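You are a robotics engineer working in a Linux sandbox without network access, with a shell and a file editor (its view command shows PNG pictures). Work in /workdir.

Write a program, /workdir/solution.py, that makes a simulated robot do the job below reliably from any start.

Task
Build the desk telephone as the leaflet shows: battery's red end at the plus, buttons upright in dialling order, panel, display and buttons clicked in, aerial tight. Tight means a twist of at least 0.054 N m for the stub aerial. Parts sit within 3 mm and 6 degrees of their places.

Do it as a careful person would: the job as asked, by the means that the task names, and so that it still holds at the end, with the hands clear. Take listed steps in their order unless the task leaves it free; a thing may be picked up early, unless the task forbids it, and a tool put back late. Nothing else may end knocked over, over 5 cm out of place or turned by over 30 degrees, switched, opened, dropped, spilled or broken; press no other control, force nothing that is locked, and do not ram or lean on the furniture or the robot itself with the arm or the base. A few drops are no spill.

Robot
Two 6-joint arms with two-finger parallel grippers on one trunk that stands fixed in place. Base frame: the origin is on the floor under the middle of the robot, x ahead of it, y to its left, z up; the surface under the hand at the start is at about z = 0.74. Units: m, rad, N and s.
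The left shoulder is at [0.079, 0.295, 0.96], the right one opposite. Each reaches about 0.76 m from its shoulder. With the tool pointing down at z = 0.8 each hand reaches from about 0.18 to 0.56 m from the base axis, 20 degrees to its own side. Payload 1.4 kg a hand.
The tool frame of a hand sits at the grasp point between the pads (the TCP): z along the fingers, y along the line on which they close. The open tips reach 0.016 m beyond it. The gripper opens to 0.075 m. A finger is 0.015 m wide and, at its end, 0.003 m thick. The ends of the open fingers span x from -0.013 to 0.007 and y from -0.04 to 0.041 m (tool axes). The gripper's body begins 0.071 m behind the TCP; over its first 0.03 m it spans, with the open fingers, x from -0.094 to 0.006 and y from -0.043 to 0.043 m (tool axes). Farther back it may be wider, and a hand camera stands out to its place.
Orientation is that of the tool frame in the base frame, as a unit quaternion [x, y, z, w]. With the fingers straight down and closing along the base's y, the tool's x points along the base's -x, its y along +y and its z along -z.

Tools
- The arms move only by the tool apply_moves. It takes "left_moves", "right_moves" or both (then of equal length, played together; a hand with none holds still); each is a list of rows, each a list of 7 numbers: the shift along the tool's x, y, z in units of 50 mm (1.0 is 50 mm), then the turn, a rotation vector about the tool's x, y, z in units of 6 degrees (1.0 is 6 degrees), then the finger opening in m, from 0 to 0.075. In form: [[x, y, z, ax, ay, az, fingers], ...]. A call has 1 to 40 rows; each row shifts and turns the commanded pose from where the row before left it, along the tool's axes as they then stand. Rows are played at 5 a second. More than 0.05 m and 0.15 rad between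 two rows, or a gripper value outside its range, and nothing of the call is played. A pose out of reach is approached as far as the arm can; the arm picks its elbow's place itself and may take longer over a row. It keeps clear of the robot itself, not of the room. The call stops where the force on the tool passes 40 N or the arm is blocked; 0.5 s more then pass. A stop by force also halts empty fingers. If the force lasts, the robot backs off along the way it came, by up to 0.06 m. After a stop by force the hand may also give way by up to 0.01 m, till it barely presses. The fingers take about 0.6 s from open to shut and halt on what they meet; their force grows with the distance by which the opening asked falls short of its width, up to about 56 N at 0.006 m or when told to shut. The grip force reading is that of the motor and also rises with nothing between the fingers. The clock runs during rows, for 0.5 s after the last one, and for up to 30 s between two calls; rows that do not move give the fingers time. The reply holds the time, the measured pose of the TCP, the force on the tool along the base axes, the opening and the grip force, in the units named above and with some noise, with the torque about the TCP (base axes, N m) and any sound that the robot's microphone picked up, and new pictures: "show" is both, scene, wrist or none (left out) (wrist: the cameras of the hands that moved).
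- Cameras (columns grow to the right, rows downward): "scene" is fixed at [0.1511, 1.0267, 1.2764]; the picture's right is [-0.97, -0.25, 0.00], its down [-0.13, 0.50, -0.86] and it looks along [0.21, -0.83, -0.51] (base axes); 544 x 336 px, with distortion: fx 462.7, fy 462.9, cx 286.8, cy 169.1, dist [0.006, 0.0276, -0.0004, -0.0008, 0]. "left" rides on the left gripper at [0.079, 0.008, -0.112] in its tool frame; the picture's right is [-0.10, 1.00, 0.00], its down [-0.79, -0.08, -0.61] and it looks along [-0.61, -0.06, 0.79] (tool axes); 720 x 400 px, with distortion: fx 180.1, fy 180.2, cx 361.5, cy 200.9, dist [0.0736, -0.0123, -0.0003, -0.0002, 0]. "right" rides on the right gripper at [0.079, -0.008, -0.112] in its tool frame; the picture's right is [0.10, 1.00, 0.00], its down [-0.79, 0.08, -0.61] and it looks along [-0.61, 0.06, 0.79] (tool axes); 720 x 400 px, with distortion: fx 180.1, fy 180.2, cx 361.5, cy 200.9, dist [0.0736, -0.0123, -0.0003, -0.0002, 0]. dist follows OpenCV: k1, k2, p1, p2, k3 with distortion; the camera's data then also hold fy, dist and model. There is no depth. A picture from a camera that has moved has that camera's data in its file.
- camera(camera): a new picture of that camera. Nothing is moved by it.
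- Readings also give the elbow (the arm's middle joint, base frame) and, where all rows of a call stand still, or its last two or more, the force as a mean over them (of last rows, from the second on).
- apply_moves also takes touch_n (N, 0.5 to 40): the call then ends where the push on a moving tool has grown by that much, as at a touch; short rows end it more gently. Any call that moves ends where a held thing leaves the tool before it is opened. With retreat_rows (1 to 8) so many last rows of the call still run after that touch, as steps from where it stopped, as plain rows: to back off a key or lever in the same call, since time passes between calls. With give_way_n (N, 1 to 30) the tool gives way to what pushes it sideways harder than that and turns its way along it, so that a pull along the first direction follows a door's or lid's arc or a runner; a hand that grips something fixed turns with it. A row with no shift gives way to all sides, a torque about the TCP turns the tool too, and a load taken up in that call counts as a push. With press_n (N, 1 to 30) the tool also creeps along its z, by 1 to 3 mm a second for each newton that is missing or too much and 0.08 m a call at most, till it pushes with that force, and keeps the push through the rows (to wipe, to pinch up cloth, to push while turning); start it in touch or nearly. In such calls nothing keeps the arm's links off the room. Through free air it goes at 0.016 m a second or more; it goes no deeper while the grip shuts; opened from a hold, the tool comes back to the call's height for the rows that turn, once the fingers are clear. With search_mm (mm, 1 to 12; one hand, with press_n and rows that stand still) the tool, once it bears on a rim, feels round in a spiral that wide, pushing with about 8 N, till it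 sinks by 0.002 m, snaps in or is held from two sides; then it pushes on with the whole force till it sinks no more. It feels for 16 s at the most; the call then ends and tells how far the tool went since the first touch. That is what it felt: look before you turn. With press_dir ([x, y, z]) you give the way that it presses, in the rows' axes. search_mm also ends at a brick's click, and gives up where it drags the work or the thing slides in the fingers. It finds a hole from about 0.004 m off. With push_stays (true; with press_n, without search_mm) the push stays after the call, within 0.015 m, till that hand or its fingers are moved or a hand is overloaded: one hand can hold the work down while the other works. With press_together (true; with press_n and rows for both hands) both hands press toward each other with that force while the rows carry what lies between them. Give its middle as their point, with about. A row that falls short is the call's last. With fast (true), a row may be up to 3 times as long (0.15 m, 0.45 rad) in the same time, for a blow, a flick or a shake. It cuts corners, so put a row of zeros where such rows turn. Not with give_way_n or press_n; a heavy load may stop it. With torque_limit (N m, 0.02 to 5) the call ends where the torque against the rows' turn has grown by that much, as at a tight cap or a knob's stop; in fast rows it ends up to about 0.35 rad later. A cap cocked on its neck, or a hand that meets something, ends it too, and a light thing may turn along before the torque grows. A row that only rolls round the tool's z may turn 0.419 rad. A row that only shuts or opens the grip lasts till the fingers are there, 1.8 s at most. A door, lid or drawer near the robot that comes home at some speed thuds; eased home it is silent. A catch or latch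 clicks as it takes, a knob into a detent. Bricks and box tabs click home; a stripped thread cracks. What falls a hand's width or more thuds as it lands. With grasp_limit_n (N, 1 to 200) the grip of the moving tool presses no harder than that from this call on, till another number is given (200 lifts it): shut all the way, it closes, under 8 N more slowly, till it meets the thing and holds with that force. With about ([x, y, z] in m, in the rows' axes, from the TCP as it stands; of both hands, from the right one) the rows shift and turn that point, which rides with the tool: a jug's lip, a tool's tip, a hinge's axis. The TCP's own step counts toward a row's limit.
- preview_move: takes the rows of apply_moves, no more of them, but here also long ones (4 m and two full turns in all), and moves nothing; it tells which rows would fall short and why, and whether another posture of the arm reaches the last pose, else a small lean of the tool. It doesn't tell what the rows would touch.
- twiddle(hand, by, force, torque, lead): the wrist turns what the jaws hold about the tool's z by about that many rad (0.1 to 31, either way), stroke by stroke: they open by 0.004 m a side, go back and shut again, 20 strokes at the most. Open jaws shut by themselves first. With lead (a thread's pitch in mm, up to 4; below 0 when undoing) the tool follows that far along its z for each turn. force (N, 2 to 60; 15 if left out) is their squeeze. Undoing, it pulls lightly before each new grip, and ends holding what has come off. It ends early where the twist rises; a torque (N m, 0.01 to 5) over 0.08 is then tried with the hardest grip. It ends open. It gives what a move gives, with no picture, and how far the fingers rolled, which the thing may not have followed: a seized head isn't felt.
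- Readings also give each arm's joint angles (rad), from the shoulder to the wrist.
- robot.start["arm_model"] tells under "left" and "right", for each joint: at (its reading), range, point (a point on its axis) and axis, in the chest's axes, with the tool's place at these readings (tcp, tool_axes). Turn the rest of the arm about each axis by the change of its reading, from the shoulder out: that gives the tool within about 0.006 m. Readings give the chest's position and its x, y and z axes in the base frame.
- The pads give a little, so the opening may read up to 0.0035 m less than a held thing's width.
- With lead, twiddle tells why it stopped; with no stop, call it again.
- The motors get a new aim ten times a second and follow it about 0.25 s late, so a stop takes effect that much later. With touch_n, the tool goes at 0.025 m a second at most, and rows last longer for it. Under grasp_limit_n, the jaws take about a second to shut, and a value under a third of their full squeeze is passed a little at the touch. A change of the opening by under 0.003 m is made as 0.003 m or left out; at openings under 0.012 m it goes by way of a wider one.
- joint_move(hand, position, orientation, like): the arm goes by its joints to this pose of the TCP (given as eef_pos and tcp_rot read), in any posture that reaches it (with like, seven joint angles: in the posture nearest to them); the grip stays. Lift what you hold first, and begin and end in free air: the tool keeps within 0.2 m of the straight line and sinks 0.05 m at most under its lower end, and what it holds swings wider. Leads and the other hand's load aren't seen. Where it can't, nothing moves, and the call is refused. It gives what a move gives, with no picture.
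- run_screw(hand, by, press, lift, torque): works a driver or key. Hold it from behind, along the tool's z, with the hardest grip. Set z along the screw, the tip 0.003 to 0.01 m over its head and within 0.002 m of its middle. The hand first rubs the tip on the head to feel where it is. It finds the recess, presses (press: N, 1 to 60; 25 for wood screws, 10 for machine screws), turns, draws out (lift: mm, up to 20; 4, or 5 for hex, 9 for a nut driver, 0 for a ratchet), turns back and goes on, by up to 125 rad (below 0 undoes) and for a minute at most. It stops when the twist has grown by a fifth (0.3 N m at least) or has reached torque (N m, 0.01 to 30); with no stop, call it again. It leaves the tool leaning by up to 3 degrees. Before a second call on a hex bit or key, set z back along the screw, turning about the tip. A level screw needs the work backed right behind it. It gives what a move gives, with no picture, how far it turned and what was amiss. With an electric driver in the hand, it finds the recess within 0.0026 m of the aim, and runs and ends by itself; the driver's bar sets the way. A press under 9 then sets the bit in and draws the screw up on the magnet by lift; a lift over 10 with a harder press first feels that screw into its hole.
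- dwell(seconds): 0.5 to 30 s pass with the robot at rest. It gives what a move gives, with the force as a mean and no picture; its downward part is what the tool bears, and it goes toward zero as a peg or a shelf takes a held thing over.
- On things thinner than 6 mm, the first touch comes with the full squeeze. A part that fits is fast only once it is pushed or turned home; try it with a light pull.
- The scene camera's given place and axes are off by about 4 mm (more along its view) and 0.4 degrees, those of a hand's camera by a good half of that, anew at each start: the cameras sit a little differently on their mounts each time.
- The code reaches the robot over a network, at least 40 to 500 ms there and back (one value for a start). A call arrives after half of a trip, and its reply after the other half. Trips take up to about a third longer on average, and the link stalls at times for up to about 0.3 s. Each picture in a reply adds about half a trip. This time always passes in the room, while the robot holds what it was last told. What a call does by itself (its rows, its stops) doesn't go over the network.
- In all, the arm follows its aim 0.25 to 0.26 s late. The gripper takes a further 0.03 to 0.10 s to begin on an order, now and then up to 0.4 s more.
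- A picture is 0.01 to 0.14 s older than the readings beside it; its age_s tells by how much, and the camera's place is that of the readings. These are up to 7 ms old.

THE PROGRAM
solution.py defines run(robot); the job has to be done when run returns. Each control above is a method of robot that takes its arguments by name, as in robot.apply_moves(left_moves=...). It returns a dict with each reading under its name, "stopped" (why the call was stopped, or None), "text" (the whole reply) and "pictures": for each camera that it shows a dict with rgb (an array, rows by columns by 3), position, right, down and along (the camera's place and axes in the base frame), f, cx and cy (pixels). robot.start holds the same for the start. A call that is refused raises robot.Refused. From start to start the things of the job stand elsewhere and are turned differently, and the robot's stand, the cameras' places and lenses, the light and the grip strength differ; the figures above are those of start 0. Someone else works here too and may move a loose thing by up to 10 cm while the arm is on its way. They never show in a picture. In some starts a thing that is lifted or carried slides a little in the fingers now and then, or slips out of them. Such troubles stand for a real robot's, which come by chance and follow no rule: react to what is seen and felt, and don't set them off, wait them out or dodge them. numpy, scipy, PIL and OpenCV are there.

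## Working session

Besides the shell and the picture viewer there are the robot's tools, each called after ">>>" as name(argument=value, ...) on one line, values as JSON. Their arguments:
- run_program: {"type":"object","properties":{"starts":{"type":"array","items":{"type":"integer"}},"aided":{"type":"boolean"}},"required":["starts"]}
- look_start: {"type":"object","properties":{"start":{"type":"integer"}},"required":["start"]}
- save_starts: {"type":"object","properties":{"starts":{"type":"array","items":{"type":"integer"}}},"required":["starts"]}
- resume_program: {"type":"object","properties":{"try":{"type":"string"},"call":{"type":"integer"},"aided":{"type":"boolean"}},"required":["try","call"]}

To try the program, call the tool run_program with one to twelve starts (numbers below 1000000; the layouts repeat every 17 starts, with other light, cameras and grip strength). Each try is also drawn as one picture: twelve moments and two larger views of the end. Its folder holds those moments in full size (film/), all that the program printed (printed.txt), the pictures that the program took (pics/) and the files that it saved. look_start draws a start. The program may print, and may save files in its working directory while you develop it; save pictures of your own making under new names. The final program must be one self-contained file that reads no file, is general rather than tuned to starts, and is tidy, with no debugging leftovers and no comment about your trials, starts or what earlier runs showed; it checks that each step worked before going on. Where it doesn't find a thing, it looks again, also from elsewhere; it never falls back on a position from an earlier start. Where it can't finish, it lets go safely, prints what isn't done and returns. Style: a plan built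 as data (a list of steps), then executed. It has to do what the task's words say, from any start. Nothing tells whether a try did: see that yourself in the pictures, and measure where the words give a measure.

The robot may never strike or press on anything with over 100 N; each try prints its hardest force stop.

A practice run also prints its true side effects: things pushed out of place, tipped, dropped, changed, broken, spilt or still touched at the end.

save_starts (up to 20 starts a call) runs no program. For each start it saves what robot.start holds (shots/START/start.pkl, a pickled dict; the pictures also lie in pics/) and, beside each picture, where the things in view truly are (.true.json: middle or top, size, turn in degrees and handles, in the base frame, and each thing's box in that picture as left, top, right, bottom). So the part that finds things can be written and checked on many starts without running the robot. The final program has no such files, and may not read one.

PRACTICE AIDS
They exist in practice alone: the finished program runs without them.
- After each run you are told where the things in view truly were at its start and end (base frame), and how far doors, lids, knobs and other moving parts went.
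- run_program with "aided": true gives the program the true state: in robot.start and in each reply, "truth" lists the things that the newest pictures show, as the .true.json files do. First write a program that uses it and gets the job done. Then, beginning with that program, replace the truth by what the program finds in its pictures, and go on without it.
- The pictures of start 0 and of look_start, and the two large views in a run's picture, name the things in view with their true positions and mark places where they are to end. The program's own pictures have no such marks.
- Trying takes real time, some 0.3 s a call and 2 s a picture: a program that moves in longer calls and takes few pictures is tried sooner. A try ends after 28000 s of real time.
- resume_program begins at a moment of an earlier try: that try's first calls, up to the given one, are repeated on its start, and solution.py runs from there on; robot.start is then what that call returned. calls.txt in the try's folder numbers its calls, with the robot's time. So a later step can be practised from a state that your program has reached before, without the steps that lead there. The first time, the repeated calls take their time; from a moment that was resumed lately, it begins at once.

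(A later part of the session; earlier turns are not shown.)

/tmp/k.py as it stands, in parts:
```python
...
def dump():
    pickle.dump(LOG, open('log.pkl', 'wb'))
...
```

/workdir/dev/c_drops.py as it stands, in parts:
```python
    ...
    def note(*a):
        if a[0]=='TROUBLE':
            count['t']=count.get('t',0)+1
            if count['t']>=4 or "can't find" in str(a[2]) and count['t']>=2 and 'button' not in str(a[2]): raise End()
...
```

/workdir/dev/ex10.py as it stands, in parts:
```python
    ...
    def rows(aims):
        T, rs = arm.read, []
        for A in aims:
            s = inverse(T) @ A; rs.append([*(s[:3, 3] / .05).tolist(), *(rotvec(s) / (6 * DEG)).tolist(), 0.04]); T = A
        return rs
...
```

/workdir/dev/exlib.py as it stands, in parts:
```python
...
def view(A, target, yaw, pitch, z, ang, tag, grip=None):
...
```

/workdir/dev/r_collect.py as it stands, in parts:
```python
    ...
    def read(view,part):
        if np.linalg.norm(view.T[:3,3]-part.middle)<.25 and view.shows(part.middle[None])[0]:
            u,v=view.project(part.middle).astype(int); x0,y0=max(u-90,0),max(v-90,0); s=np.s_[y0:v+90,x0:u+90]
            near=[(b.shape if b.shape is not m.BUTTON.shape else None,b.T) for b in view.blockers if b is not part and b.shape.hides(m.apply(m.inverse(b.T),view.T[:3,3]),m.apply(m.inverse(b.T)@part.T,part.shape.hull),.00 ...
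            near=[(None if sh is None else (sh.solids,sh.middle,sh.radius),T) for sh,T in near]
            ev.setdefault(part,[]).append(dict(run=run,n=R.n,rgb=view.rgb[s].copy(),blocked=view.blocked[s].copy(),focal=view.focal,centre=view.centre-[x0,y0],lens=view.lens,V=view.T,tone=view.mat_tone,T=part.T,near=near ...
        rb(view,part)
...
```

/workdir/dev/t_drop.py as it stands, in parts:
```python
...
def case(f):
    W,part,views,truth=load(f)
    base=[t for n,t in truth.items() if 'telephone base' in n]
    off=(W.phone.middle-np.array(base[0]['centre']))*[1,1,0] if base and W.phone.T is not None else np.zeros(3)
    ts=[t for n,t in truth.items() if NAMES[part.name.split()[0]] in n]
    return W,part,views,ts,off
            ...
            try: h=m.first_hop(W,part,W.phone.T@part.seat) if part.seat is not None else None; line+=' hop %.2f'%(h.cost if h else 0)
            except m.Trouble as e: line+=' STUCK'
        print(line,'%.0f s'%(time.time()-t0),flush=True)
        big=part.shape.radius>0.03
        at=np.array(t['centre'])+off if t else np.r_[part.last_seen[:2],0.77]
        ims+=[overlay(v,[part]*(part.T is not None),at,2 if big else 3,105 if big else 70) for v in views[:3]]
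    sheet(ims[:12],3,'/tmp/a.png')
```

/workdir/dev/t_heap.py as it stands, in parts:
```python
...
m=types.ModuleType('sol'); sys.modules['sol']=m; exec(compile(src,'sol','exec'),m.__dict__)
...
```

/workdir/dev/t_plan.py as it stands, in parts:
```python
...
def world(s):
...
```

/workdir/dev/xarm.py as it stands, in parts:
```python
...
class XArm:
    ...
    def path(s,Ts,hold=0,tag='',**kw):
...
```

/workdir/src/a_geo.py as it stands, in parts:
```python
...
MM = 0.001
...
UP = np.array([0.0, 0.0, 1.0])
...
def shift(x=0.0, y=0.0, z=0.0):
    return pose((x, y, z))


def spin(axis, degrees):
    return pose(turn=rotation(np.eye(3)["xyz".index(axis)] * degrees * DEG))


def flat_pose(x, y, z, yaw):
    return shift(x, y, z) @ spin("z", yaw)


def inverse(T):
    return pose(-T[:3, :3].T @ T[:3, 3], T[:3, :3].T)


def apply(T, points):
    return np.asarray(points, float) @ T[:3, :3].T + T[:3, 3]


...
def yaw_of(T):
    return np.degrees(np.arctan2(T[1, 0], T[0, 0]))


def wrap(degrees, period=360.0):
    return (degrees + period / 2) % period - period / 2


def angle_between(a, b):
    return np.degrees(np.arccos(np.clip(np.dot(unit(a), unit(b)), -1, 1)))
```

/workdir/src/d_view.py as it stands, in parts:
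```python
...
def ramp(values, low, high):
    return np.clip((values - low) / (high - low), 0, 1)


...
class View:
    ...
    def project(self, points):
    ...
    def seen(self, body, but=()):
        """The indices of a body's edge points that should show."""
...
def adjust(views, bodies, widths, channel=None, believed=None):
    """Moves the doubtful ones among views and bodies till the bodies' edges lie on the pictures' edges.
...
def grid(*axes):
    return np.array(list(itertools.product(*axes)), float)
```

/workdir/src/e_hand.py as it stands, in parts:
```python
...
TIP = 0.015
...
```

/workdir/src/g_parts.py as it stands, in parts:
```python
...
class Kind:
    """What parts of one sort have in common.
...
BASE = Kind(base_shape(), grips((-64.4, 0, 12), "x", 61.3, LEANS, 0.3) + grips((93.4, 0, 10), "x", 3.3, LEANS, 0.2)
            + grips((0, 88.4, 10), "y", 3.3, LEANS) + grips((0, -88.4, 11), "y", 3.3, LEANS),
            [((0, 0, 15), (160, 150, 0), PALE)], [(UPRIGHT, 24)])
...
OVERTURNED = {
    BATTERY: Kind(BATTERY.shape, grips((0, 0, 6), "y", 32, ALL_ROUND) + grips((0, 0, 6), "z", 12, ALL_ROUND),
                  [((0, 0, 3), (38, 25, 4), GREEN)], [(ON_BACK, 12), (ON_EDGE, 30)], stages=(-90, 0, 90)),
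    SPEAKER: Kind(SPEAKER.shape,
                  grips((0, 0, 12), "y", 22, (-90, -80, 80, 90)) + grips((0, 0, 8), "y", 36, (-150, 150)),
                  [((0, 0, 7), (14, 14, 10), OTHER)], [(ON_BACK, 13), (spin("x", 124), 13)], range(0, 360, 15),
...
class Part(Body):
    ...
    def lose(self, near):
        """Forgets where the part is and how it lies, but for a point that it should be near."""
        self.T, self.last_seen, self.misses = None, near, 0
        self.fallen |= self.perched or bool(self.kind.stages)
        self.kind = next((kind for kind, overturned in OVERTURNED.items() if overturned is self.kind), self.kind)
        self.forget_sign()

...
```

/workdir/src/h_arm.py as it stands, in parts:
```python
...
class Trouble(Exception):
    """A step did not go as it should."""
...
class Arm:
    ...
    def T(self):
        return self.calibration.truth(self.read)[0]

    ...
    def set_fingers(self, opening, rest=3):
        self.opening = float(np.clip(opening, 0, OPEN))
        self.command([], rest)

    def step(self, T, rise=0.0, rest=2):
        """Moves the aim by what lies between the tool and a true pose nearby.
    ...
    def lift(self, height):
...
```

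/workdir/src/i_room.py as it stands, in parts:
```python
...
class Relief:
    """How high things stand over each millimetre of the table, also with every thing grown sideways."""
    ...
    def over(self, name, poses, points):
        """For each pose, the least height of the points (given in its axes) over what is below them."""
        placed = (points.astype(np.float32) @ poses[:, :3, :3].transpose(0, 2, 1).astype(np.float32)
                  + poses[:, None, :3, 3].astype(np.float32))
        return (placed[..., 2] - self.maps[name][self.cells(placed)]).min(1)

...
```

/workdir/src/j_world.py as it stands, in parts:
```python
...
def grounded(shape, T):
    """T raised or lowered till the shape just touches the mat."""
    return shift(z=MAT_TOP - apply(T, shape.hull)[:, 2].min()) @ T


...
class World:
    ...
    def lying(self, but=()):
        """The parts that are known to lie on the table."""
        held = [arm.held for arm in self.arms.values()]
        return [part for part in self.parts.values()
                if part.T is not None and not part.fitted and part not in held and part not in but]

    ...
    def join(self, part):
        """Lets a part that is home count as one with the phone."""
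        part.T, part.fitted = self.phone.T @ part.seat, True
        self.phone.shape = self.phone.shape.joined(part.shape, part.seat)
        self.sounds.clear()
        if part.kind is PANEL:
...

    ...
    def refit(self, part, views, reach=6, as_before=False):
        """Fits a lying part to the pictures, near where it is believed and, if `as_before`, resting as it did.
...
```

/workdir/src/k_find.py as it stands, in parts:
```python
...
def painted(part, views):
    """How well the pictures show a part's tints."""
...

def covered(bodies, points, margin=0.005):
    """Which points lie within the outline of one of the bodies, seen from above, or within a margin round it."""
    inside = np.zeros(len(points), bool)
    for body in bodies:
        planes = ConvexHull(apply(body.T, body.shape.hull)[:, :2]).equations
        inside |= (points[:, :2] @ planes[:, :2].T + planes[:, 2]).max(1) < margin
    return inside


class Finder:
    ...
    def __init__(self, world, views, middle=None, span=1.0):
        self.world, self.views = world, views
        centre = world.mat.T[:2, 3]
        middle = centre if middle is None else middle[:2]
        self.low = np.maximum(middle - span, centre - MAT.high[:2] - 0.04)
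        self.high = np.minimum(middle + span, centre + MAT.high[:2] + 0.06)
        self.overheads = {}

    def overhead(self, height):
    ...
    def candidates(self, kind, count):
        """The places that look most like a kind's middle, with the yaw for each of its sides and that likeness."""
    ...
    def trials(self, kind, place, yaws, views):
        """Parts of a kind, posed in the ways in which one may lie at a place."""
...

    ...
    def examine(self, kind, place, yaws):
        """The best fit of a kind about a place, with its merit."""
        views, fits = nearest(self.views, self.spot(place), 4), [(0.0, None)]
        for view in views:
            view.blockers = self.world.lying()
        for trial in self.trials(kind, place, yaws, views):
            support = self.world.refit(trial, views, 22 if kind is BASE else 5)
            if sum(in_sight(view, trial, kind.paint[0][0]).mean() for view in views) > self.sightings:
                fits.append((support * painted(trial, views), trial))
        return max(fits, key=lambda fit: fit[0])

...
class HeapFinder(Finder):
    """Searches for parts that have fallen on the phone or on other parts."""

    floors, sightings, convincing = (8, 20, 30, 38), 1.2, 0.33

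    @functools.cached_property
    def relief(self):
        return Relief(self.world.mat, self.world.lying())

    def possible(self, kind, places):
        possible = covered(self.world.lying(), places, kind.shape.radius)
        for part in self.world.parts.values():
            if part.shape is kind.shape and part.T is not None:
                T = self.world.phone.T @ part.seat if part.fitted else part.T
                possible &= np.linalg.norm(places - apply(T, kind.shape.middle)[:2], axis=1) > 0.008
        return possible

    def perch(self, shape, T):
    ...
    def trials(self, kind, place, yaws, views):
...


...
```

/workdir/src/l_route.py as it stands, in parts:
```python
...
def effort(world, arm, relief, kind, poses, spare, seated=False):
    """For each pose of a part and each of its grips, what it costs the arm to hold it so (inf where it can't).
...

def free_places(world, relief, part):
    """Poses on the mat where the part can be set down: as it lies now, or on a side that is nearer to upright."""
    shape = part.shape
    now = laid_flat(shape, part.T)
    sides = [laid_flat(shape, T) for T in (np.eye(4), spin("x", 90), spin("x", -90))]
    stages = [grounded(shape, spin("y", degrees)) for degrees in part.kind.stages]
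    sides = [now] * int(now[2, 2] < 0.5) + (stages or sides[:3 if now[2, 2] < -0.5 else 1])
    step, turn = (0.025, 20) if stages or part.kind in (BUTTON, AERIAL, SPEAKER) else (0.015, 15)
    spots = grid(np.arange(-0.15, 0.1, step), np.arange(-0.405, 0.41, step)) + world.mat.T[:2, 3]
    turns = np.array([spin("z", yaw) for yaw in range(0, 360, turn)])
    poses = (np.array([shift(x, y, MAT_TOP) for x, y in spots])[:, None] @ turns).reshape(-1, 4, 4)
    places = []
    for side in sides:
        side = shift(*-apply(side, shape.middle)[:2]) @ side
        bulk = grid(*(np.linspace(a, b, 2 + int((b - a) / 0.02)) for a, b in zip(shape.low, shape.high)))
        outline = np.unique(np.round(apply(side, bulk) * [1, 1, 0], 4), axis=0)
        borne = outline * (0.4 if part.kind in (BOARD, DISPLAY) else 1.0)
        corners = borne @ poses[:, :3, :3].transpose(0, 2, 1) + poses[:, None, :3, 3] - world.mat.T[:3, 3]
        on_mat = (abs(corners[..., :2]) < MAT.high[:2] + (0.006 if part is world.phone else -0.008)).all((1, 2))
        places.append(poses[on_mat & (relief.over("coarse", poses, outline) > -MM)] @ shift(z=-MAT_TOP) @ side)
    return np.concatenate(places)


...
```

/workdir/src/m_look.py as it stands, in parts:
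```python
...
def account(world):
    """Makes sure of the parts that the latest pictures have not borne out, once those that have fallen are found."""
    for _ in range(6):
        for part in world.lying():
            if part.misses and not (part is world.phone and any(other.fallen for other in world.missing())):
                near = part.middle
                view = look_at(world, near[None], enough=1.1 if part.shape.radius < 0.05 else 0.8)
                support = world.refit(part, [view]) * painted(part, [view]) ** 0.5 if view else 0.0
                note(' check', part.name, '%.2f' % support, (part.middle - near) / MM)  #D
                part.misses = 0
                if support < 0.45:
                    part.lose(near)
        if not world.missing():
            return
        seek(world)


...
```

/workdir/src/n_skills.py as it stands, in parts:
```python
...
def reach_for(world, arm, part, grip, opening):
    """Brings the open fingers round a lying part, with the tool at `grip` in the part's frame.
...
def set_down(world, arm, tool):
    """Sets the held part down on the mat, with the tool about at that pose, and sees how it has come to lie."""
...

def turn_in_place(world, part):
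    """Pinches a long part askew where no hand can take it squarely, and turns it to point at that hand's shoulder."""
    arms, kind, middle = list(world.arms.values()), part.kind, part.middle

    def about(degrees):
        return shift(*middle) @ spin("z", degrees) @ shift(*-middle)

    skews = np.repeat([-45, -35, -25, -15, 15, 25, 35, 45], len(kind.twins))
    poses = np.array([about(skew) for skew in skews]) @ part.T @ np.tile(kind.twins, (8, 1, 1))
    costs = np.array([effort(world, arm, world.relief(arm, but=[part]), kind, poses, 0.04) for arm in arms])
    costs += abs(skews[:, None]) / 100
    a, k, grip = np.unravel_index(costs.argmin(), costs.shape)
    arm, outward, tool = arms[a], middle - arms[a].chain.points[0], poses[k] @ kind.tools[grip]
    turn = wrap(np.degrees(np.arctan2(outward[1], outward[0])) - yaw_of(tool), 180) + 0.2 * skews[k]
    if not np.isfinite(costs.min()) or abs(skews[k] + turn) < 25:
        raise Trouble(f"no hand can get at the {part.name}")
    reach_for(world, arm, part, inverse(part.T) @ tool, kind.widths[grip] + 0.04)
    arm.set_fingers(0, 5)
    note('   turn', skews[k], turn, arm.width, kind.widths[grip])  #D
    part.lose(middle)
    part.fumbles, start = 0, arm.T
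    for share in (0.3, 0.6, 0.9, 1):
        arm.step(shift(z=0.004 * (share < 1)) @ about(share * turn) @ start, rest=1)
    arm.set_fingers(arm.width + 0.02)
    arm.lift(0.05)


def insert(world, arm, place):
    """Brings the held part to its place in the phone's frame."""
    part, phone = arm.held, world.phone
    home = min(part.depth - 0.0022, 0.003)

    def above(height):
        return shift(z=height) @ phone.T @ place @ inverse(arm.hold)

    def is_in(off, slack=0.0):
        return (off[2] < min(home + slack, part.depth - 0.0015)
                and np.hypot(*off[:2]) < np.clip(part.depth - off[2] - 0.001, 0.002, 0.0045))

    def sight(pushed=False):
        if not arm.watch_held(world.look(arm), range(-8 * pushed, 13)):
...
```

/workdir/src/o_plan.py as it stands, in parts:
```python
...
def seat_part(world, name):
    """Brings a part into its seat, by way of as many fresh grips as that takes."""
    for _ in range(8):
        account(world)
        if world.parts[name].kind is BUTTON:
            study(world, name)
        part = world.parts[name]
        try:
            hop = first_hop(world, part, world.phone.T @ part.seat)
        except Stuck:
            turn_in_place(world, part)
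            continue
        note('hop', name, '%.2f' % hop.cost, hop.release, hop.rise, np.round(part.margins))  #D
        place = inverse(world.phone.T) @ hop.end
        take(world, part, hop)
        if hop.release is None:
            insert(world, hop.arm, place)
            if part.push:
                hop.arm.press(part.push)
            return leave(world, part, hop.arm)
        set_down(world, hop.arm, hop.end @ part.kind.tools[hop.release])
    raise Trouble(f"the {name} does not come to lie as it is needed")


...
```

```bash
cd /workdir; export OMP_NUM_THREADS=1 OPENBLAS_NUM_THREADS=1; cat src/e_hand.py; python - <<'EOF'
p='src/n_skills.py'; s=open(p).read()
old=s[s.index('def turn_in_place'):s.index('def insert(')]
new='''def turn_in_place(world, part):
    """Pinches a long part askew where no hand can take it squarely, and turns it to point at that hand's shoulder.
    Returns whether there was a way to do so."""
    arms, kind, middle = list(world.arms.values()), part.kind, part.middle

    def about(degrees):
        return shift(*middle) @ spin("z", degrees) @ shift(*-middle)

    skews = np.repeat([-45, -35, -25, -15, 15, 25, 35, 45], len(kind.twins))
    poses = np.array([about(skew) for skew in skews]) @ part.T @ np.tile(kind.twins, (8, 1, 1))
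    costs = np.array([effort(world, arm, world.relief(arm, but=[part]), kind, poses, 0.04) for arm in arms])
    costs += abs(skews[:, None]) / 100
    a, k, grip = np.unravel_index(costs.argmin(), costs.shape)
    arm, outward, tool = arms[a], middle - arms[a].chain.points[0], poses[k] @ kind.tools[grip]
    turn = wrap(np.degrees(np.arctan2(outward[1], outward[0])) - yaw_of(tool), 180) + 0.2 * skews[k]
    if not np.isfinite(costs.min()) or abs(skews[k] + turn) < 25:
        return False
    reach_for(world, arm, part, inverse(part.T) @ tool, kind.widths[grip] + 0.04)
    arm.set_fingers(0, 5)
    note('   turn', skews[k], turn, arm.width, kind.widths[grip])  #D
    part.lose(middle)
    part.fumbles, start = 0, arm.T
    for share in (0.3, 0.6, 0.9, 1):
        arm.step(shift(z=0.004 * (share < 1)) @ about(share * turn) @ start, rest=1)
    arm.set_fingers(arm.width + 0.02)
    arm.lift(0.05)
    return True


def dislodge(world, part):
    """Pinches a part that lies wedged or aslant wherever the fingers have room, and sets it down in the open."""
    arms, kind, relief = list(world.arms.values()), makeshift(part), world.relief(None, but=[part])
    spots = grid(np.arange(-0.13, 0.1, 0.02), np.arange(-0.38, 0.39, 0.02)) + world.mat.T[:2, 3] - part.middle[:2]
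    places = np.array([shift(*spot) @ grounded(part.shape, part.T) for spot in spots])
    crowding = (relief.over("links", places, part.shape.bulk) < 0) + np.linalg.norm(spots, axis=1)
    free = [k for k in np.argsort(crowding) if relief.over("coarse", places[[k]], part.shape.bulk)[0] > 0][:80:2]
    costs = np.array([effort(world, arm, world.relief(arm, but=[part]), kind, np.r_[[part.T], places[free]], 0.006)
                      for arm in arms])
    costs = costs[:, :1] + costs[:, 1:] + crowding[free, None]
    if not np.isfinite(costs).any():
        part.lose(part.middle)
        raise Trouble(f"no hand can get at the {part.name}")
    a, k, grip = np.unravel_index(costs.argmin(), costs.shape)
    note('   dislodge', costs.min(), kind.widths[grip], places[free[k]][:3, 3])  #D
    arm = arms[a]
    reach_for(world, arm, part, kind.tools[grip], kind.widths[grip] + 0.006)
    arm.set_fingers(0, 5)
    arm.held, arm.hold, arm.grip, arm.clearness = part, inverse(arm.T) @ part.T, part.kind.widths.argmin(), 0.0
    arm.lift(0.03)
    set_down(world, arm, places[free[k]] @ kind.tools[grip])
    part.fallen = True
    part.lose(apply(places[free[k]], part.shape.middle))


'''
s=s.replace(old,new)
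s=s.replace('''    if support < 0.45:
        part.T = before''','''    if support < 0.45 * world.strictness:
        part.T = before''')
open(p,'w').write(s)
p='src/m_look.py'; s=open(p).read()
s=s.replace("                if support < 0.45:","                if support < 0.45 * world.strictness:")
open(p,'w').write(s)
p='src/o_plan.py'; s=open(p).read()
s=s.replace('''            turn_in_place(world, part)
''','''            if part.perched or not turn_in_place(world, part):
                dislodge(world, part)
''')
open(p,'w').write(s)
p='src/l_route.py'; s=open(p).read()
s=s.replace('''def free_places(''','''def makeshift(part):
    """A kind whose grips close on a level line round a part as it now lies, whatever they meet there."""
    points, ways = apply(part.T, np.r_[part.shape.points, part.shape.bulk]), []
    for yaw, pitch, along, rise in grid(range(0, 360, 15), (-25, 0, 25), (-0.012, 0, 0.012), (-0.003, 0.002, 0.007)):
        tool = flat_pose(*part.middle + rise * UP, yaw) @ spin("y", 180 - pitch) @ shift(along, 0, -TIP)
        x, y, z = apply(inverse(tool), points).T
        pinched = y[(abs(x) < 0.009) & (z < TIP)]
        if len(pinched) and np.ptp(pinched) < 0.064 and z[abs(x) < 0.009].min() < TIP - 0.005:
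            ways.append((inverse(part.T) @ tool @ shift(y=(pinched.min() + pinched.max()) / 2),
                         np.ceil(np.ptp(pinched) / 0.003) * 0.003, 15 * np.ptp(pinched) + 30 * (abs(along) + rise)))
    return Kind(part.shape, ways)


def free_places(''')
open(p,'w').write(s)
p='src/k_find.py'; s=open(p).read()
s=s.replace('''        for trial in self.trials(kind, place, yaws, views):
            support''','''        for trial in self.trials(kind, place, yaws, views) if views else ():
            support''')
s=s.replace('''                fits.append((support * painted(trial, views), trial))''','''                sunk = -self.relief.over("exact", trial.T[None], kind.shape.bulk)[0]
                fits.append((support * painted(trial, views) * (1 - 0.25 * ramp(sunk, 0.003, 0.008)), trial))''')
s=s.replace('''    @functools.cached_property
    def relief(self):
        return Relief(self.world.mat, self.world.lying())

''','')
s=s.replace('''        self.overheads = {}
''','''        self.overheads, self.relief = {}, Relief(world.mat, world.lying())
''')
open(p,'w').write(s)
s=open('dev/t_drop.py').read()
s=s.replace("except m.Trouble as e: line+=' STUCK'","""except m.Trouble as e:
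                line+=' STUCK'
                def rf(world,arm,part,grip,opening): raise End('%s lean %.0f w %.0f'%(arm.side,m.angle_between((part.T@grip)[:3,2],-m.UP),opening*1000))
                m.reach_for=rf
                try: m.dislodge(W,part)
                except (End,m.Trouble) as e: line+=' '+str(e)""")
open('dev/t_drop.py','w').write(s)
EOF
python dev/t_drop.py 19_0287 30_0123; DARE=2 python dev/t_drop.py 22_0110 26_00; ls /tmp/drops | wc -l
```

```text
# ---------------------------------------------------------------- the gripper (tool axes)

OPEN = 0.075
TIP = 0.015


@functools.lru_cache(maxsize=None)
def gripper(opening_mm):
    shape = Shape(2.0)
    sections = [(15, -6.5, 3.0), (-1, -20, 5.5), (-30, -46, 13), (-58, -92, 22)]
    for side in (-1, 1):
        def at(x, thickness, z):
            return x, side * (opening_mm / 2 + thickness), z

        for pair in zip(sections, sections[1:]):
            shape.solid([at(x, t, z) for z, back, thickness in pair for x in (back, 6.5) for t in (0, thickness)],
                        edges=False)
        front, inward = (1, 0, 0), (0, -side, 0)
        shape.edge(at(6.4, 3.15, 13.5), at(6.4, 5.36, 0), front, front)
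        shape.edge(at(6.4, 5.36, -1), at(6.4, 9.72, -19), front, front)
        shape.edge(at(6.4, 0.15, 15), at(6.4, 3.15, 15), front, front, weight=3)
        shape.edge(at(5.4, 0.15, 15), at(-4.1, 0.15, 15), inward, inward)
        shape.edge(at(-8.6, 0.15, 12), at(-31, 0.87, -15), inward, inward)
    reach = max(44, opening_mm / 2 + 23)
    shape.box(-94, 7, -reach, reach, -72, -57, edges=False)
    shape.box(-94, 4, -46, 46, -95, -72, edges=False)
    shape.box(-76, -12, -32, 32, -150, -95, edges=False)
    return shape.done()


@functools.lru_cache(maxsize=None)
def hand_points(opening_mm):
    """Points on the fingers, and points on the rest of the hand (tool axes)."""
    fingers = [(x, side * (opening_mm / 2 + share * np.interp(-z, [-15, 1, 30, 58], [3.2, 5.5, 13, 22])), z)
               for z in (15, 11, 7, 2, -4, -11, -19, -28, -35, -42, -49) for side in (-1, 1) for share in (0.3, 1)
               for x in np.linspace(np.interp(-z, [-15, 30, 58], [-6.3, -45, -92]), 6.4, 4)]
    reach = max(46, opening_mm / 2 + 23)
    body = np.vstack([grid(np.linspace(-94, 7, 6), np.linspace(-reach, reach, 6), [-57]),
                      grid([-94, 7], np.linspace(-reach, reach, 4), [-75, -95]),
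                      grid([65, 85, 105], [-28, -9, 9, 28], [-98]), grid([105], [-28, 0, 28], [-118, -138])])
    return np.array(fingers) * MM, body * MM


def gripper_mask(view, tool, opening):
    """Where the hand's camera sees its own gripper."""
    mask = np.zeros_like(view.blocked)
    for corners in gripper(round(opening / MM)).corners:
        between = (corners[:, None] + corners).reshape(-1, 3) / 2
        cv2.fillConvexPoly(mask, cv2.convexHull(view.project(apply(tool, between)).round().astype(np.int32)), 1)
    mask[:5] = 1
    return cv2.dilate(mask, np.ones((5, 5), np.uint8))
    Finder 0.43/0.53 0.20/0.28 0.13/0.05 0.08/0.09
    Finder 0.62/0.67 0.54/0.23 0.54/0.21 0.51/0.32
    HeapFinder 0.33/0.73 0.32/0.26 0.24/0.00 0.22/0.48
    HeapFinder 0.72/0.52 0.54/0.73 0.54/0.00 0.52/0.51
      found display [ 0.45 -0.15  0.76] True [0.   0.57 0.82]
       dislodge 1.524254330176855 0.036000000000000004 [ 0.43 -0.4   0.76]
053_start19_0287_display true z 762 tilt 36  found tilt 35 perched 1 off [-0. -1.  0.] STUCK right lean 0 w 42 28 s
    Finder 0.28/0.31
    Finder 0.18/0.29
    HeapFinder 0.47/0.40 0.41/0.30 0.39/0.34 0.35/0.33
    HeapFinder 0.50/0.00 0.49/0.34 0.46/0.36 0.46/0.37
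053_start30_0123_speaker true z 763 tilt 46  NONE 13 s
    Finder 0.06/0.07
    Finder 0.31/0.25
    HeapFinder 0.07/0.12 0.06/0.16
    HeapFinder 0.33/0.56
053_start22_0110_battery true z 774 tilt 90  NONE 9 s
    Finder 0.45/0.08 0.16/0.07 0.13/0.13 0.10/0.12
    Finder 0.58/0.36 0.20/0.44 0.20/0.19 0.19/0.42
    HeapFinder 0.56/0.27 0.48/0.00 0.47/0.23 0.46/0.00
    HeapFinder 0.53/0.41 0.50/0.00 0.48/0.35 0.47/0.31
      found speaker [0.42 0.31 0.75] False [ 0. -0. -1.]
053_start26_0064_speaker true z 755 tilt 168  found tilt 180 perched 0 off [ 0.  3. -2.] hop 4.60 14 s
    Finder 0.36/0.09 0.06/0.13
    Finder 0.64/0.24 0.29/0.21 0.17/0.23 0.17/0.31
    HeapFinder 0.60/0.26 0.44/0.26 0.41/0.22 0.40/0.22
    HeapFinder 0.51/0.41 0.50/0.38 0.45/0.29 0.45/0.29
053_start26_0098_speaker true z 755 tilt 168  NONE 13 s
51
```

```bash
cd /workdir; export OMP_NUM_THREADS=1 OPENBLAS_NUM_THREADS=1; python - <<'EOF'
p='src/k_find.py'; s=open(p).read()
s=s.replace('''def covered(bodies''','''def unexplained(view, bodies):
    """The same picture with the edges of some bodies blotted out."""
    rest, marks = copy.copy(view), np.zeros_like(view.blocked)
    for body in bodies:
        index = view.seen(body)
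        points, half = body.shape.points[index], body.shape.tangents[index] * 0.6 * body.shape.spacing * MM
        dashes = view.project(apply(body.T, np.stack([points - half, points + half], 1)))
        cv2.polylines(marks, list(np.rint(dashes).astype(np.int32)), False, 1, 2)
    rest.blocked = view.blocked | marks
    return rest


def covered(bodies''')
s=s.replace('''        for trial in self.trials(kind, place, yaws, views) if views else ():
            support = self.world.refit(trial, views, 22 if kind is BASE else 5)
''','''        rests = [unexplained(view, self.known) for view in views]
        for trial in self.trials(kind, place, yaws, views) if views else ():
            support = self.world.refit(trial, views, 22 if kind is BASE else 5)
            if self.known:
                (novel,), (amount,) = adjust(rests, [trial], (1,))
                support = min(support, novel * amount / (amount + 5))
''')
s=s.replace('''        self.overheads, self.relief = {}, Relief(world.mat, world.lying())
''','''        self.overheads, self.known = {}, world.lying()
        self.relief = Relief(world.mat, self.known)
''')
open(p,'w').write(s)
EOF
cat > /tmp/t4.py <<'EOF'
"merits of true and false candidates"
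import sys; sys.path.insert(0,'/workdir/dev')
from t_drop import *
m.note=lambda *a:None
for f in sorted({f for p in sys.argv[1:] for f in glob.glob('/tmp/drops/*%s*'%p)}):
    W,part,views,ts,off=case(f); rows=[]
    if not ts: continue
    for F in (m.Finder,m.HeapFinder)[:1+(W.phone.T is not None)]:
        H=F(W,views,part.last_seen,0.13)
        for kind in [part.kind]+[m.OVERTURNED[part.kind]]*(part.kind in m.OVERTURNED) if part.kind in m.OVERTURNED else [part.kind]:
            for place,yaws,l in H.candidates(kind,4):
                merit,tr=H.examine(kind,place,yaws)
                if tr is None: continue
                t=min(ts,key=lambda t:np.linalg.norm(t['centre']+off-tr.middle))
                d=np.linalg.norm(t['centre']+off-tr.middle)*1000; dt=abs(m.angle_between(tr.T[:3,2],m.UP)-t.get('tilt',0))
                rows.append((os.path.basename(f)[:-4],F.__name__[0],bool(kind.stages),float(l),float(merit),float(d),float(dt),tr.shape.radius))
    pickle.dump(rows,open('/tmp/rows_%s.pkl'%os.path.basename(f)[:-4],'wb'))
    def cls(r): return 'T' if r[5]<4 and (r[6]<12 or 'button' in r[0]) else 'n' if r[5]<15 else 'F'
    print(rows[0][0][:3]+rows[0][0][9:],' | '.join(c+' '+' '.join('%s%s%02d/%02d'%(r[1],'o'*r[2],r[3]*100,r[4]*100) for r in sorted(rows,key=lambda r:-r[4]) if cls(r)==c)[:36] for c in 'TnF'),flush=True)
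EOF
ps aux | grep c_drops | wc -l; timeout 570 python /tmp/t4.py 053_
```

```text
2
05319_0066_speaker T H41/75 F65/73 | n Fo60/38 Ho44/36 | F H48/27 Fo17/26 Ho46/25 Fo17/23 Fo19/
05319_0115_battery T F75/70 | n Fo75/60 | F F07/18
05319_0183_panel T H71/64 | n  | F H30/36 H17/27 H18/22
05319_0287_display T H32/73 | n Ho54/72 Fo62/62 F42/52 H21/47 | F Ho51/47 Fo50/31 F19/27 Ho71/27 Fo54/
05322_0066_speaker T H77/81 | n Ho71/50 | F Fo26/36 Ho51/31 H58/27 Fo18/25 Ho42/
05322_0110_battery T Ho33/56 | n Fo31/24 H06/15 H06/09 | F F06/06
05324_0067_speaker T H86/70 | n Ho63/32 | F Fo30/29 Fo19/21 Fo32/19 Ho31/17 H25/
05324_0113_battery T H50/67 | n Ho58/56 | F 
05324_0185_panel T H68/60 | n  | F H27/32 H16/32 H21/23 F06/07
05324_0237_display T F73/80 | n Fo78/51 Ho22/41 | F Fo31/31 Ho12/28 F12/25 Fo33/21 Fo42/
05326_0064_speaker T Ho52/39 Fo58/31 | n H55/22 F44/07 | F Fo20/40 Fo18/30 Ho48/23 Fo19/17 Ho47
05326_0098_speaker T Ho51/40 Fo63/23 | n H60/23 F36/09 | F Fo16/28 Ho49/24 Fo17/21 Fo28/19 Ho45
05327_0067_speaker T Ho71/63 | n H65/34 | F Fo23/34 Ho44/28 Fo26/27 Fo21/27 Fo20
05327_0102_speaker T F77/67 | n Fo59/29 | F Ho37/37 H47/27 Fo19/24 Fo23/24 Fo19/
05327_0144_battery T H59/68 | n Ho62/64 | F H06/17
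05327_0204_board T H15/70 | n  | F F18/15 H06/05
05327_0292_display T H61/82 | n Ho72/77 | F Fo33/50 Fo34/46 Fo38/46 Fo33/34 Ho58
05327_0362_button T  | n  | F F30/37 F31/32 F21/29 H39/27 F21/25 H
05327_0397_button T F58/63 | n  | F F30/39 F18/26 F14/25
05327_0493_handset T H33/59 | n  | F Ho35/30 F06/23 Fo10/19 Ho49/17 H45/1
05327_0561_handset T H32/68 | n  | F Ho37/34 Fo10/19 Ho51/14 H38/12 H41/1
05330_0123_speaker T  | n Ho49/31 Ho46/30 F28/29 H35/28 | F Fo17/26 H47/26 Ho45/17 H38/11 H40/11
05330_0192_battery T H66/71 | n Ho67/46 | F Ho09/00
05330_0296_display T H44/83 F73/83 | n Ho57/63 Fo80/62 | F Ho28/45 Fo29/42 Fo27/40 Ho19/31 Fo33
05330_0347_handset T Ho62/74 | n H39/36 | F Ho48/42 F15/23 Fo20/23 H22/19 H21/12
05330_0371_handset T F68/74 | n Fo77/31 | F F21/33 F15/24 Fo20/23 H12/18 Fo11/10
```

```bash
pgrep -af c_drops; cd /workdir; ls; wc -l src/*.py; ls /tmp/drops | wc -l; diff -rq src old/pre_tumble
```

```text
__pycache__
dev
old
pics
runs
shots
solution.py
src
start0
tools_truth.py
    96 src/a_geo.py
   135 src/b_shape.py
    75 src/c_chain.py
   271 src/d_view.py
    53 src/e_hand.py
   100 src/f_calib.py
   268 src/g_parts.py
   217 src/h_arm.py
    56 src/i_room.py
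   260 src/j_world.py
   260 src/k_find.py
   141 src/ka_read.py
   173 src/l_route.py
   218 src/m_look.py
   361 src/n_skills.py
    89 src/o_plan.py
  2773 total
61
Files src/a_geo.py and old/pre_tumble/a_geo.py differ
Files src/b_shape.py and old/pre_tumble/b_shape.py differ
Files src/d_view.py and old/pre_tumble/d_view.py differ
Files src/g_parts.py and old/pre_tumble/g_parts.py differ
Files src/j_world.py and old/pre_tumble/j_world.py differ
Files src/k_find.py and old/pre_tumble/k_find.py differ
Files src/l_route.py and old/pre_tumble/l_route.py differ
Files src/m_look.py and old/pre_tumble/m_look.py differ
Files src/n_skills.py and old/pre_tumble/n_skills.py differ
Files src/o_plan.py and old/pre_tumble/o_plan.py differ
```

```bash
cd /workdir; cat src/k_find.py
```

```text
# ---------------------------------------------------------------- finding parts in pictures

class Overhead:
    """Pictures laid over each other on a level plane, as maps of tints and of edges in cells of 2 mm."""

    cell = 2 * MM

    def __init__(self, views, low, high, height):
        self.low, self.size = low, np.array([fft.next_fast_len(int(n / 4)) * 4 for n in (high - low) / self.cell + 4])
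        xs, ys = (low[k] + (np.arange(self.size[k] // 4) * 4 + 1.5) * self.cell for k in (0, 1))
        points = grid(xs, ys, [height]).reshape(len(xs), len(ys), 3)
        fine, coarse = tuple(self.size[::-1] * 2), tuple(self.size[::-1])
        total, weights = 0.0, 1e-3
        for view in views:
            pixels = cv2.resize(view.project(points).astype(np.float32), fine)
            clear = cv2.remap(1 - view.blocked, pixels, None, cv2.INTER_NEAREST)
            sight = view.T[:3, 3] - points
            nearness = (0.04 * sight[..., 2] / np.linalg.norm(sight, axis=2) ** 3).astype(np.float32)
            weight = cv2.resize(nearness ** 2, coarse)
            weight *= cv2.resize(cv2.erode(clear, np.ones((5, 5))), coarse, interpolation=cv2.INTER_NEAREST)
            tones = cv2.remap(view.tones, pixels, None, cv2.INTER_LINEAR)
            edges, tones = (cv2.resize(image, coarse, interpolation=cv2.INTER_AREA) for image in (grain(tones), tones))
            total, weights = total + np.dstack([view.tints(tones), edges]) * weight[..., None], weights + weight
        self.spectra = fft.rfft2(np.moveaxis(total / weights[..., None], 2, 0).astype(np.float32))

    def sweep(self, channel, points, weights):
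        """For every cell, the weighted sum of a map at points round it."""
        kernel = np.zeros(self.size, np.float32)
        np.add.at(kernel, tuple(np.rint(-points[:, :2].T / self.cell).astype(int) % self.size[:, None]), weights)
        return self.spectra[channel] * fft.rfft2(kernel)

    def match(self, kind, side, height):
        """For every cell, how well a part lying on that side has its middle there, and the yaw at which it does."""
        centred = side @ shift(*-kind.shape.middle)
        corners = apply(centred, kind.shape.hull)[:, :2]
        corners = corners[ConvexHull(corners).vertices]
        outline, normals = [], []
        for a, b in zip(corners, np.roll(corners, -1, axis=0)):
            count = int(round(np.linalg.norm(b - a) / MM))
            outline += [(*a + (b - a) * (k + 0.5) / count, 0) for k in range(count)]
            normals += [np.arctan2(*(b - a)[::-1]) + np.pi / 2] * count
        if kind in (BASE, PANEL):
            level = abs(kind.shape.points[:, 2] - height * MM) < MM
            outline = apply(centred, kind.shape.points[level])
            normals = np.arctan2(*kind.shape.tangents[level, 1::-1].T) + np.pi / 2
        steps = 1 if len(kind.twins) > 2 and side[2, 2] > 0.5 else int(np.pi * kind.shape.radius / 0.004) * 2
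        best, yaws = np.zeros(self.size), np.zeros(self.size)
        for yaw in np.arange((steps + 1) // 2 if kind in (BUTTON, AERIAL, HANDSET, BOARD) else steps) * 360 / steps:
            turn, doubled = spin("z", yaw), 2 * (np.array(normals) + yaw * DEG)
            edges = sum(self.sweep(-2 + k, apply(turn, outline), wave(doubled) / len(outline))
                        for k, wave in enumerate((np.cos, np.sin)))
            tints = sum(self.sweep(tint, apply(turn @ centred, points), 1 / len(points) / len(kind.paint))
                        for points, tint in kind.paint)
            score = fft.irfft2(edges, self.size) * fft.irfft2(tints, self.size) ** 2
            yaws[score > best], best = yaw, np.maximum(score, best)
        return best, yaws


def nearest(views, point, count):
    """The pictures that show a point from nearest."""
    views = [view for view in views if view.shows(point[None])[0]]
    return sorted(views, key=lambda view: np.linalg.norm(view.T[:3, 3] - point))[:count]


def in_sight(view, part, points):
    """Which of a part's points a picture shows, with nothing else in front of them."""
    points = apply(part.T, points)
    return view.shows(points) & ~view.hidden(points, [part])


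def painted(part, views):
    """How well the pictures show a part's tints."""
    shares = []
    for points, tint in part.kind.paint:
        found = np.concatenate([[]] + [view.tints(view.sample(apply(part.T, points)[None], view.tones)[0])
                                       [in_sight(view, part, points), tint] for view in views])
        shares += [found.mean()] if len(found) else []
    return np.mean(shares) if shares else 0.0


def resemblance(kind, poses, views):
    """Roughly how well the pictures show a part's edges and tints, for many poses at once."""
    shape, turns, places = kind.shape, poses[:, :3, :3], poses[:, None, :3, 3]
    some, edges, amount, tints = np.linspace(0, len(shape.points) - 1, 160).astype(int), 0.0, 10.0, []
    for view in views:
        k, index = np.nonzero(shape.facing((view.T[:3, 3] - places) @ turns, some))
        points = np.einsum("nij,nj->ni", turns[k], shape.points[some[index]]) + places[k, 0]
        onward = points + np.einsum("nij,nj->ni", turns[k], shape.tangents[some[index]]) * MM
        pixels, weights = view.project(points), shape.weight[some[index]] * view.shows(points)
        u, v = unit(view.project(onward) - pixels).T
        found = view.soft_grain[tuple(np.rint(pixels.T[::-1] * (weights > 0)).astype(int))]
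        edges += np.bincount(k, weights * (found[:, 0] * (u * u - v * v) - found[:, 1] * 2 * u * v), len(poses))
        amount += np.bincount(k, weights, len(poses))
        tints += [view.tints(view.sample(patch[::2] @ turns.transpose(0, 2, 1) + places, view.tones))[..., tint].mean(1)
                  for patch, tint in kind.paint]
    return edges / amount + 0.3 * np.mean(tints, axis=0)


def unexplained(view, bodies):
    """The same picture with the edges of some bodies blotted out."""
    rest, marks = copy.copy(view), np.zeros_like(view.blocked)
    for body in bodies:
        index = view.seen(body)
        points, half = body.shape.points[index], body.shape.tangents[index] * 0.6 * body.shape.spacing * MM
        dashes = view.project(apply(body.T, np.stack([points - half, points + half], 1)))
        cv2.polylines(marks, list(np.rint(dashes).astype(np.int32)), False, 1, 2)
    rest.blocked = view.blocked | marks
    return rest


def covered(bodies, points, margin=0.005):
    """Which points lie within the outline of one of the bodies, seen from above, or within a margin round it."""
    inside = np.zeros(len(points), bool)
    for body in bodies:
        planes = ConvexHull(apply(body.T, body.shape.hull)[:, :2]).equations
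        inside |= (points[:, :2] @ planes[:, :2].T + planes[:, 2]).max(1) < margin
    return inside


class Finder:
    """Searches a stretch of the table, as some pictures show it, for parts that are not yet accounted for.

    They may lie on any of the `floors` (mm over the mat). A find has to be in sight in at least so many pictures
    (`sightings`) and to have a `convincing` merit.
    """

    floors, sightings, convincing = (0,), 0.5, 0.25

    def __init__(self, world, views, middle=None, span=1.0):
        self.world, self.views = world, views
        centre = world.mat.T[:2, 3]
        middle = centre if middle is None else middle[:2]
        self.low = np.maximum(middle - span, centre - MAT.high[:2] - 0.04)
        self.high = np.minimum(middle + span, centre + MAT.high[:2] + 0.06)
        self.overheads, self.known = {}, world.lying()
        self.relief = Relief(world.mat, self.known)

    def overhead(self, height):
        if height not in self.overheads:
            self.overheads[height] = Overhead(self.views, self.low - 0.05, self.high + 0.05, MAT_TOP + height * MM)
        return self.overheads[height]

    def possible(self, kind, places):
        """At which places (x, y) the middle of a missing part may be."""
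        return ~covered(self.world.lying() + self.world.fixtures * (kind is not BOARD), places)

    def candidates(self, kind, count):
        """The places that look most like a kind's middle, with the yaw for each of its sides and that likeness."""
        matches = np.array([[self.overhead(floor + height).match(kind, side, height) for side, height in kind.sides]
                            for floor in self.floors])
        scores, yaws = matches[:, :, 0], np.take_along_axis(matches[:, :, 1], matches[:, :, 0].argmax(0)[None], 0)[0]
        ahead = self.low[0] - 0.05 + np.arange(scores.shape[2]) * Overhead.cell - self.world.mat.T[0, 3]
        score = scores.max((0, 1)) * (1 - 0.5 * ramp(abs(ahead), 0.18, 0.2))[:, None]
        cells = np.argwhere((score > 0.06) & (score == cv2.dilate(score, np.ones((11, 11)))))
        places = self.low - 0.05 + cells * Overhead.cell
        free = ((places > self.low) & (places < self.high)).all(1) & self.possible(kind, places)
        order = [k for k in np.argsort(-score[tuple(cells.T)]) if free[k]][:count]
        return [(places[k], yaws[:, cells[k, 0], cells[k, 1]], score[tuple(cells[k])]) for k in order]

    def trials(self, kind, place, yaws, views):
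        """Parts of a kind, posed in the ways in which one may lie at a place."""
        turns = {BASE: (0, 90, 180, 270), BUTTON: (0, 90), SPEAKER: [0], BOARD: [0], HANDSET: [0]}.get(kind, (0, 180))
        for ((side, _), yaw), turn in itertools.product(zip(kind.sides, yaws), turns):
            trial = Part("", kind)
            trial.T, trial.raised = flat_pose(*place, 0, yaw + turn) @ side @ shift(*-kind.shape.middle), side[2, 3]
            yield trial

    def spot(self, place):
        return np.r_[place, MAT_TOP + 0.01 + self.floors[-1] * MM]

    def examine(self, kind, place, yaws):
        """The best fit of a kind about a place, with its merit."""
        views, fits = nearest(self.views, self.spot(place), 4), [(0.0, None)]
        for view in views:
            view.blockers = self.world.lying()
        rests = [unexplained(view, self.known) for view in views]
        for trial in self.trials(kind, place, yaws, views) if views else ():
            support = self.world.refit(trial, views, 22 if kind is BASE else 5)
            if self.known:
                (novel,), (amount,) = adjust(rests, [trial], (1,))
                support = min(support, novel * amount / (amount + 5))
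            if sum(in_sight(view, trial, kind.paint[0][0]).mean() for view in views) > self.sightings:
                sunk = -self.relief.over("exact", trial.T[None], kind.shape.bulk)[0]
                fits.append((support * painted(trial, views) * (1 - 0.25 * ramp(sunk, 0.003, 0.008)), trial))
        return max(fits, key=lambda fit: fit[0])

    def finds(self, kind, count):
        """The convincing fits, with their merits, where so many parts of a kind are missing.

        An overturned part shows little but its outline, so more is asked of it.
        """
        candidates = self.candidates(kind, count + 3 + count // 2)
        fits = [self.examine(kind, place, yaws) for place, yaws, _ in candidates]
        note(type(self).__name__, ' '.join('%.2f/%.2f' % (c[2], f[0]) for c, f in zip(candidates, fits)))  #D
        power, share = (1.0, 0.85) if kind.stages else (0.3, 1.0)
        fits = [(merit * likeness ** power, trial) for (merit, trial), (*_, likeness) in zip(fits, candidates)]
        return [(share * merit, trial, self) for merit, trial in fits if merit > self.convincing * self.world.strictness]


class HeapFinder(Finder):
    """Searches for parts that have fallen on the phone or on other parts."""

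    floors, sightings, convincing = (8, 20, 30, 38), 1.2, 0.33

    def possible(self, kind, places):
        possible = covered(self.world.lying(), places, kind.shape.radius)
        for part in self.world.parts.values():
            if part.shape is kind.shape and part.T is not None:
                T = self.world.phone.T @ part.seat if part.fitted else part.T
                possible &= np.linalg.norm(places - apply(T, kind.shape.middle)[:2], axis=1) > 0.008
        return possible

    def perch(self, shape, T):
        """A pose that is laid down, and tipped till the shape rests on what is below it."""
        T = laid_flat(shape, T)
        foot, bulk = np.r_[apply(T, shape.middle)[:2], MAT_TOP], apply(T, shape.bulk)
        slopes = grid(*[np.linspace(-1, 1, 17) * min(0.8, 0.04 / shape.radius)] * 2, [0])
        lacking = self.relief.maps["exact"][self.relief.cells(bulk)] + SKIN - bulk[:, 2]
        rises = (lacking - slopes @ (bulk - foot).T).max(1)
        best = np.argmin(rises + MM * np.linalg.norm(slopes, axis=1))
        tip = unit(np.cross(slopes[best], UP)) * np.arctan(np.linalg.norm(slopes[best]))
        return pose(foot + rises[best] * UP, rotation(tip)) @ shift(*-foot) @ T

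    def tumble(self, kind, T, views):
        """The pose about T, however it is tipped, in which a part looks as the pictures show and rests on something."""
        middle = shift(*apply(T, kind.shape.middle))

        def moved(changes):
            poses = np.tile(np.eye(4), (changes.shape[1], 1, 1))
            poses[:, :3, 3], poses[:, :3, :3] = changes[:3].T, Rotation.from_rotvec(changes[3:].T).as_matrix()
            return middle @ poses @ inverse(middle) @ T

        def misfit(changes):
            poses = moved(changes)
            afloat = abs(self.relief.over("exact", poses, kind.shape.bulk) - SKIN)
            return 0.15 * ramp(afloat, 0.002, 0.012) - resemblance(kind, poses, views)

        limits = np.repeat([0.014, min(50 * DEG, 0.03 / kind.shape.radius)], 3)
        best = differential_evolution(misfit, np.c_[-limits, limits], strategy="randtobest1bin", maxiter=45, popsize=12,
                                      tol=0, mutation=(0.4, 0.8), recombination=0.9, seed=self.world.random,
                                      polish=False, updating="deferred", vectorized=True)
        return moved(best.x[:, None])[0]

    def trials(self, kind, place, yaws, views):
        steps = np.arange(-6, 7, 1.5) * MM
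        changes = grid(steps, steps, steps[1::2], [0], [0], steps[2:7:2] / kind.shape.radius)
        for trial in super().trials(kind, place, yaws, views):
            guesses = [(np.inf, self.tumble(kind, self.perch(kind.shape, trial.T), views))]
            for offset in grid(*[(-0.005, 0, 0.005)] * 2):
                body = Body(kind.shape, self.perch(kind.shape, shift(*offset) @ trial.T))
                scores, amount = agreement(views, body, changes, 8)
                change = lever(pose(body.middle), body.T) @ changes[scores.argmax()]
                guesses.append((scores.max() / (amount + 10), nudge(body.T, change)))
            for _, T in sorted(guesses, key=lambda guess: -guess[0])[:4]:
                if kind not in (*OVERTURNED, *OVERTURNED.values()) or (T[2, 2] < 0.6) == bool(kind.stages):
                    other = Part("", kind)
                    other.T, other.perched = T, True
                    yield other
```

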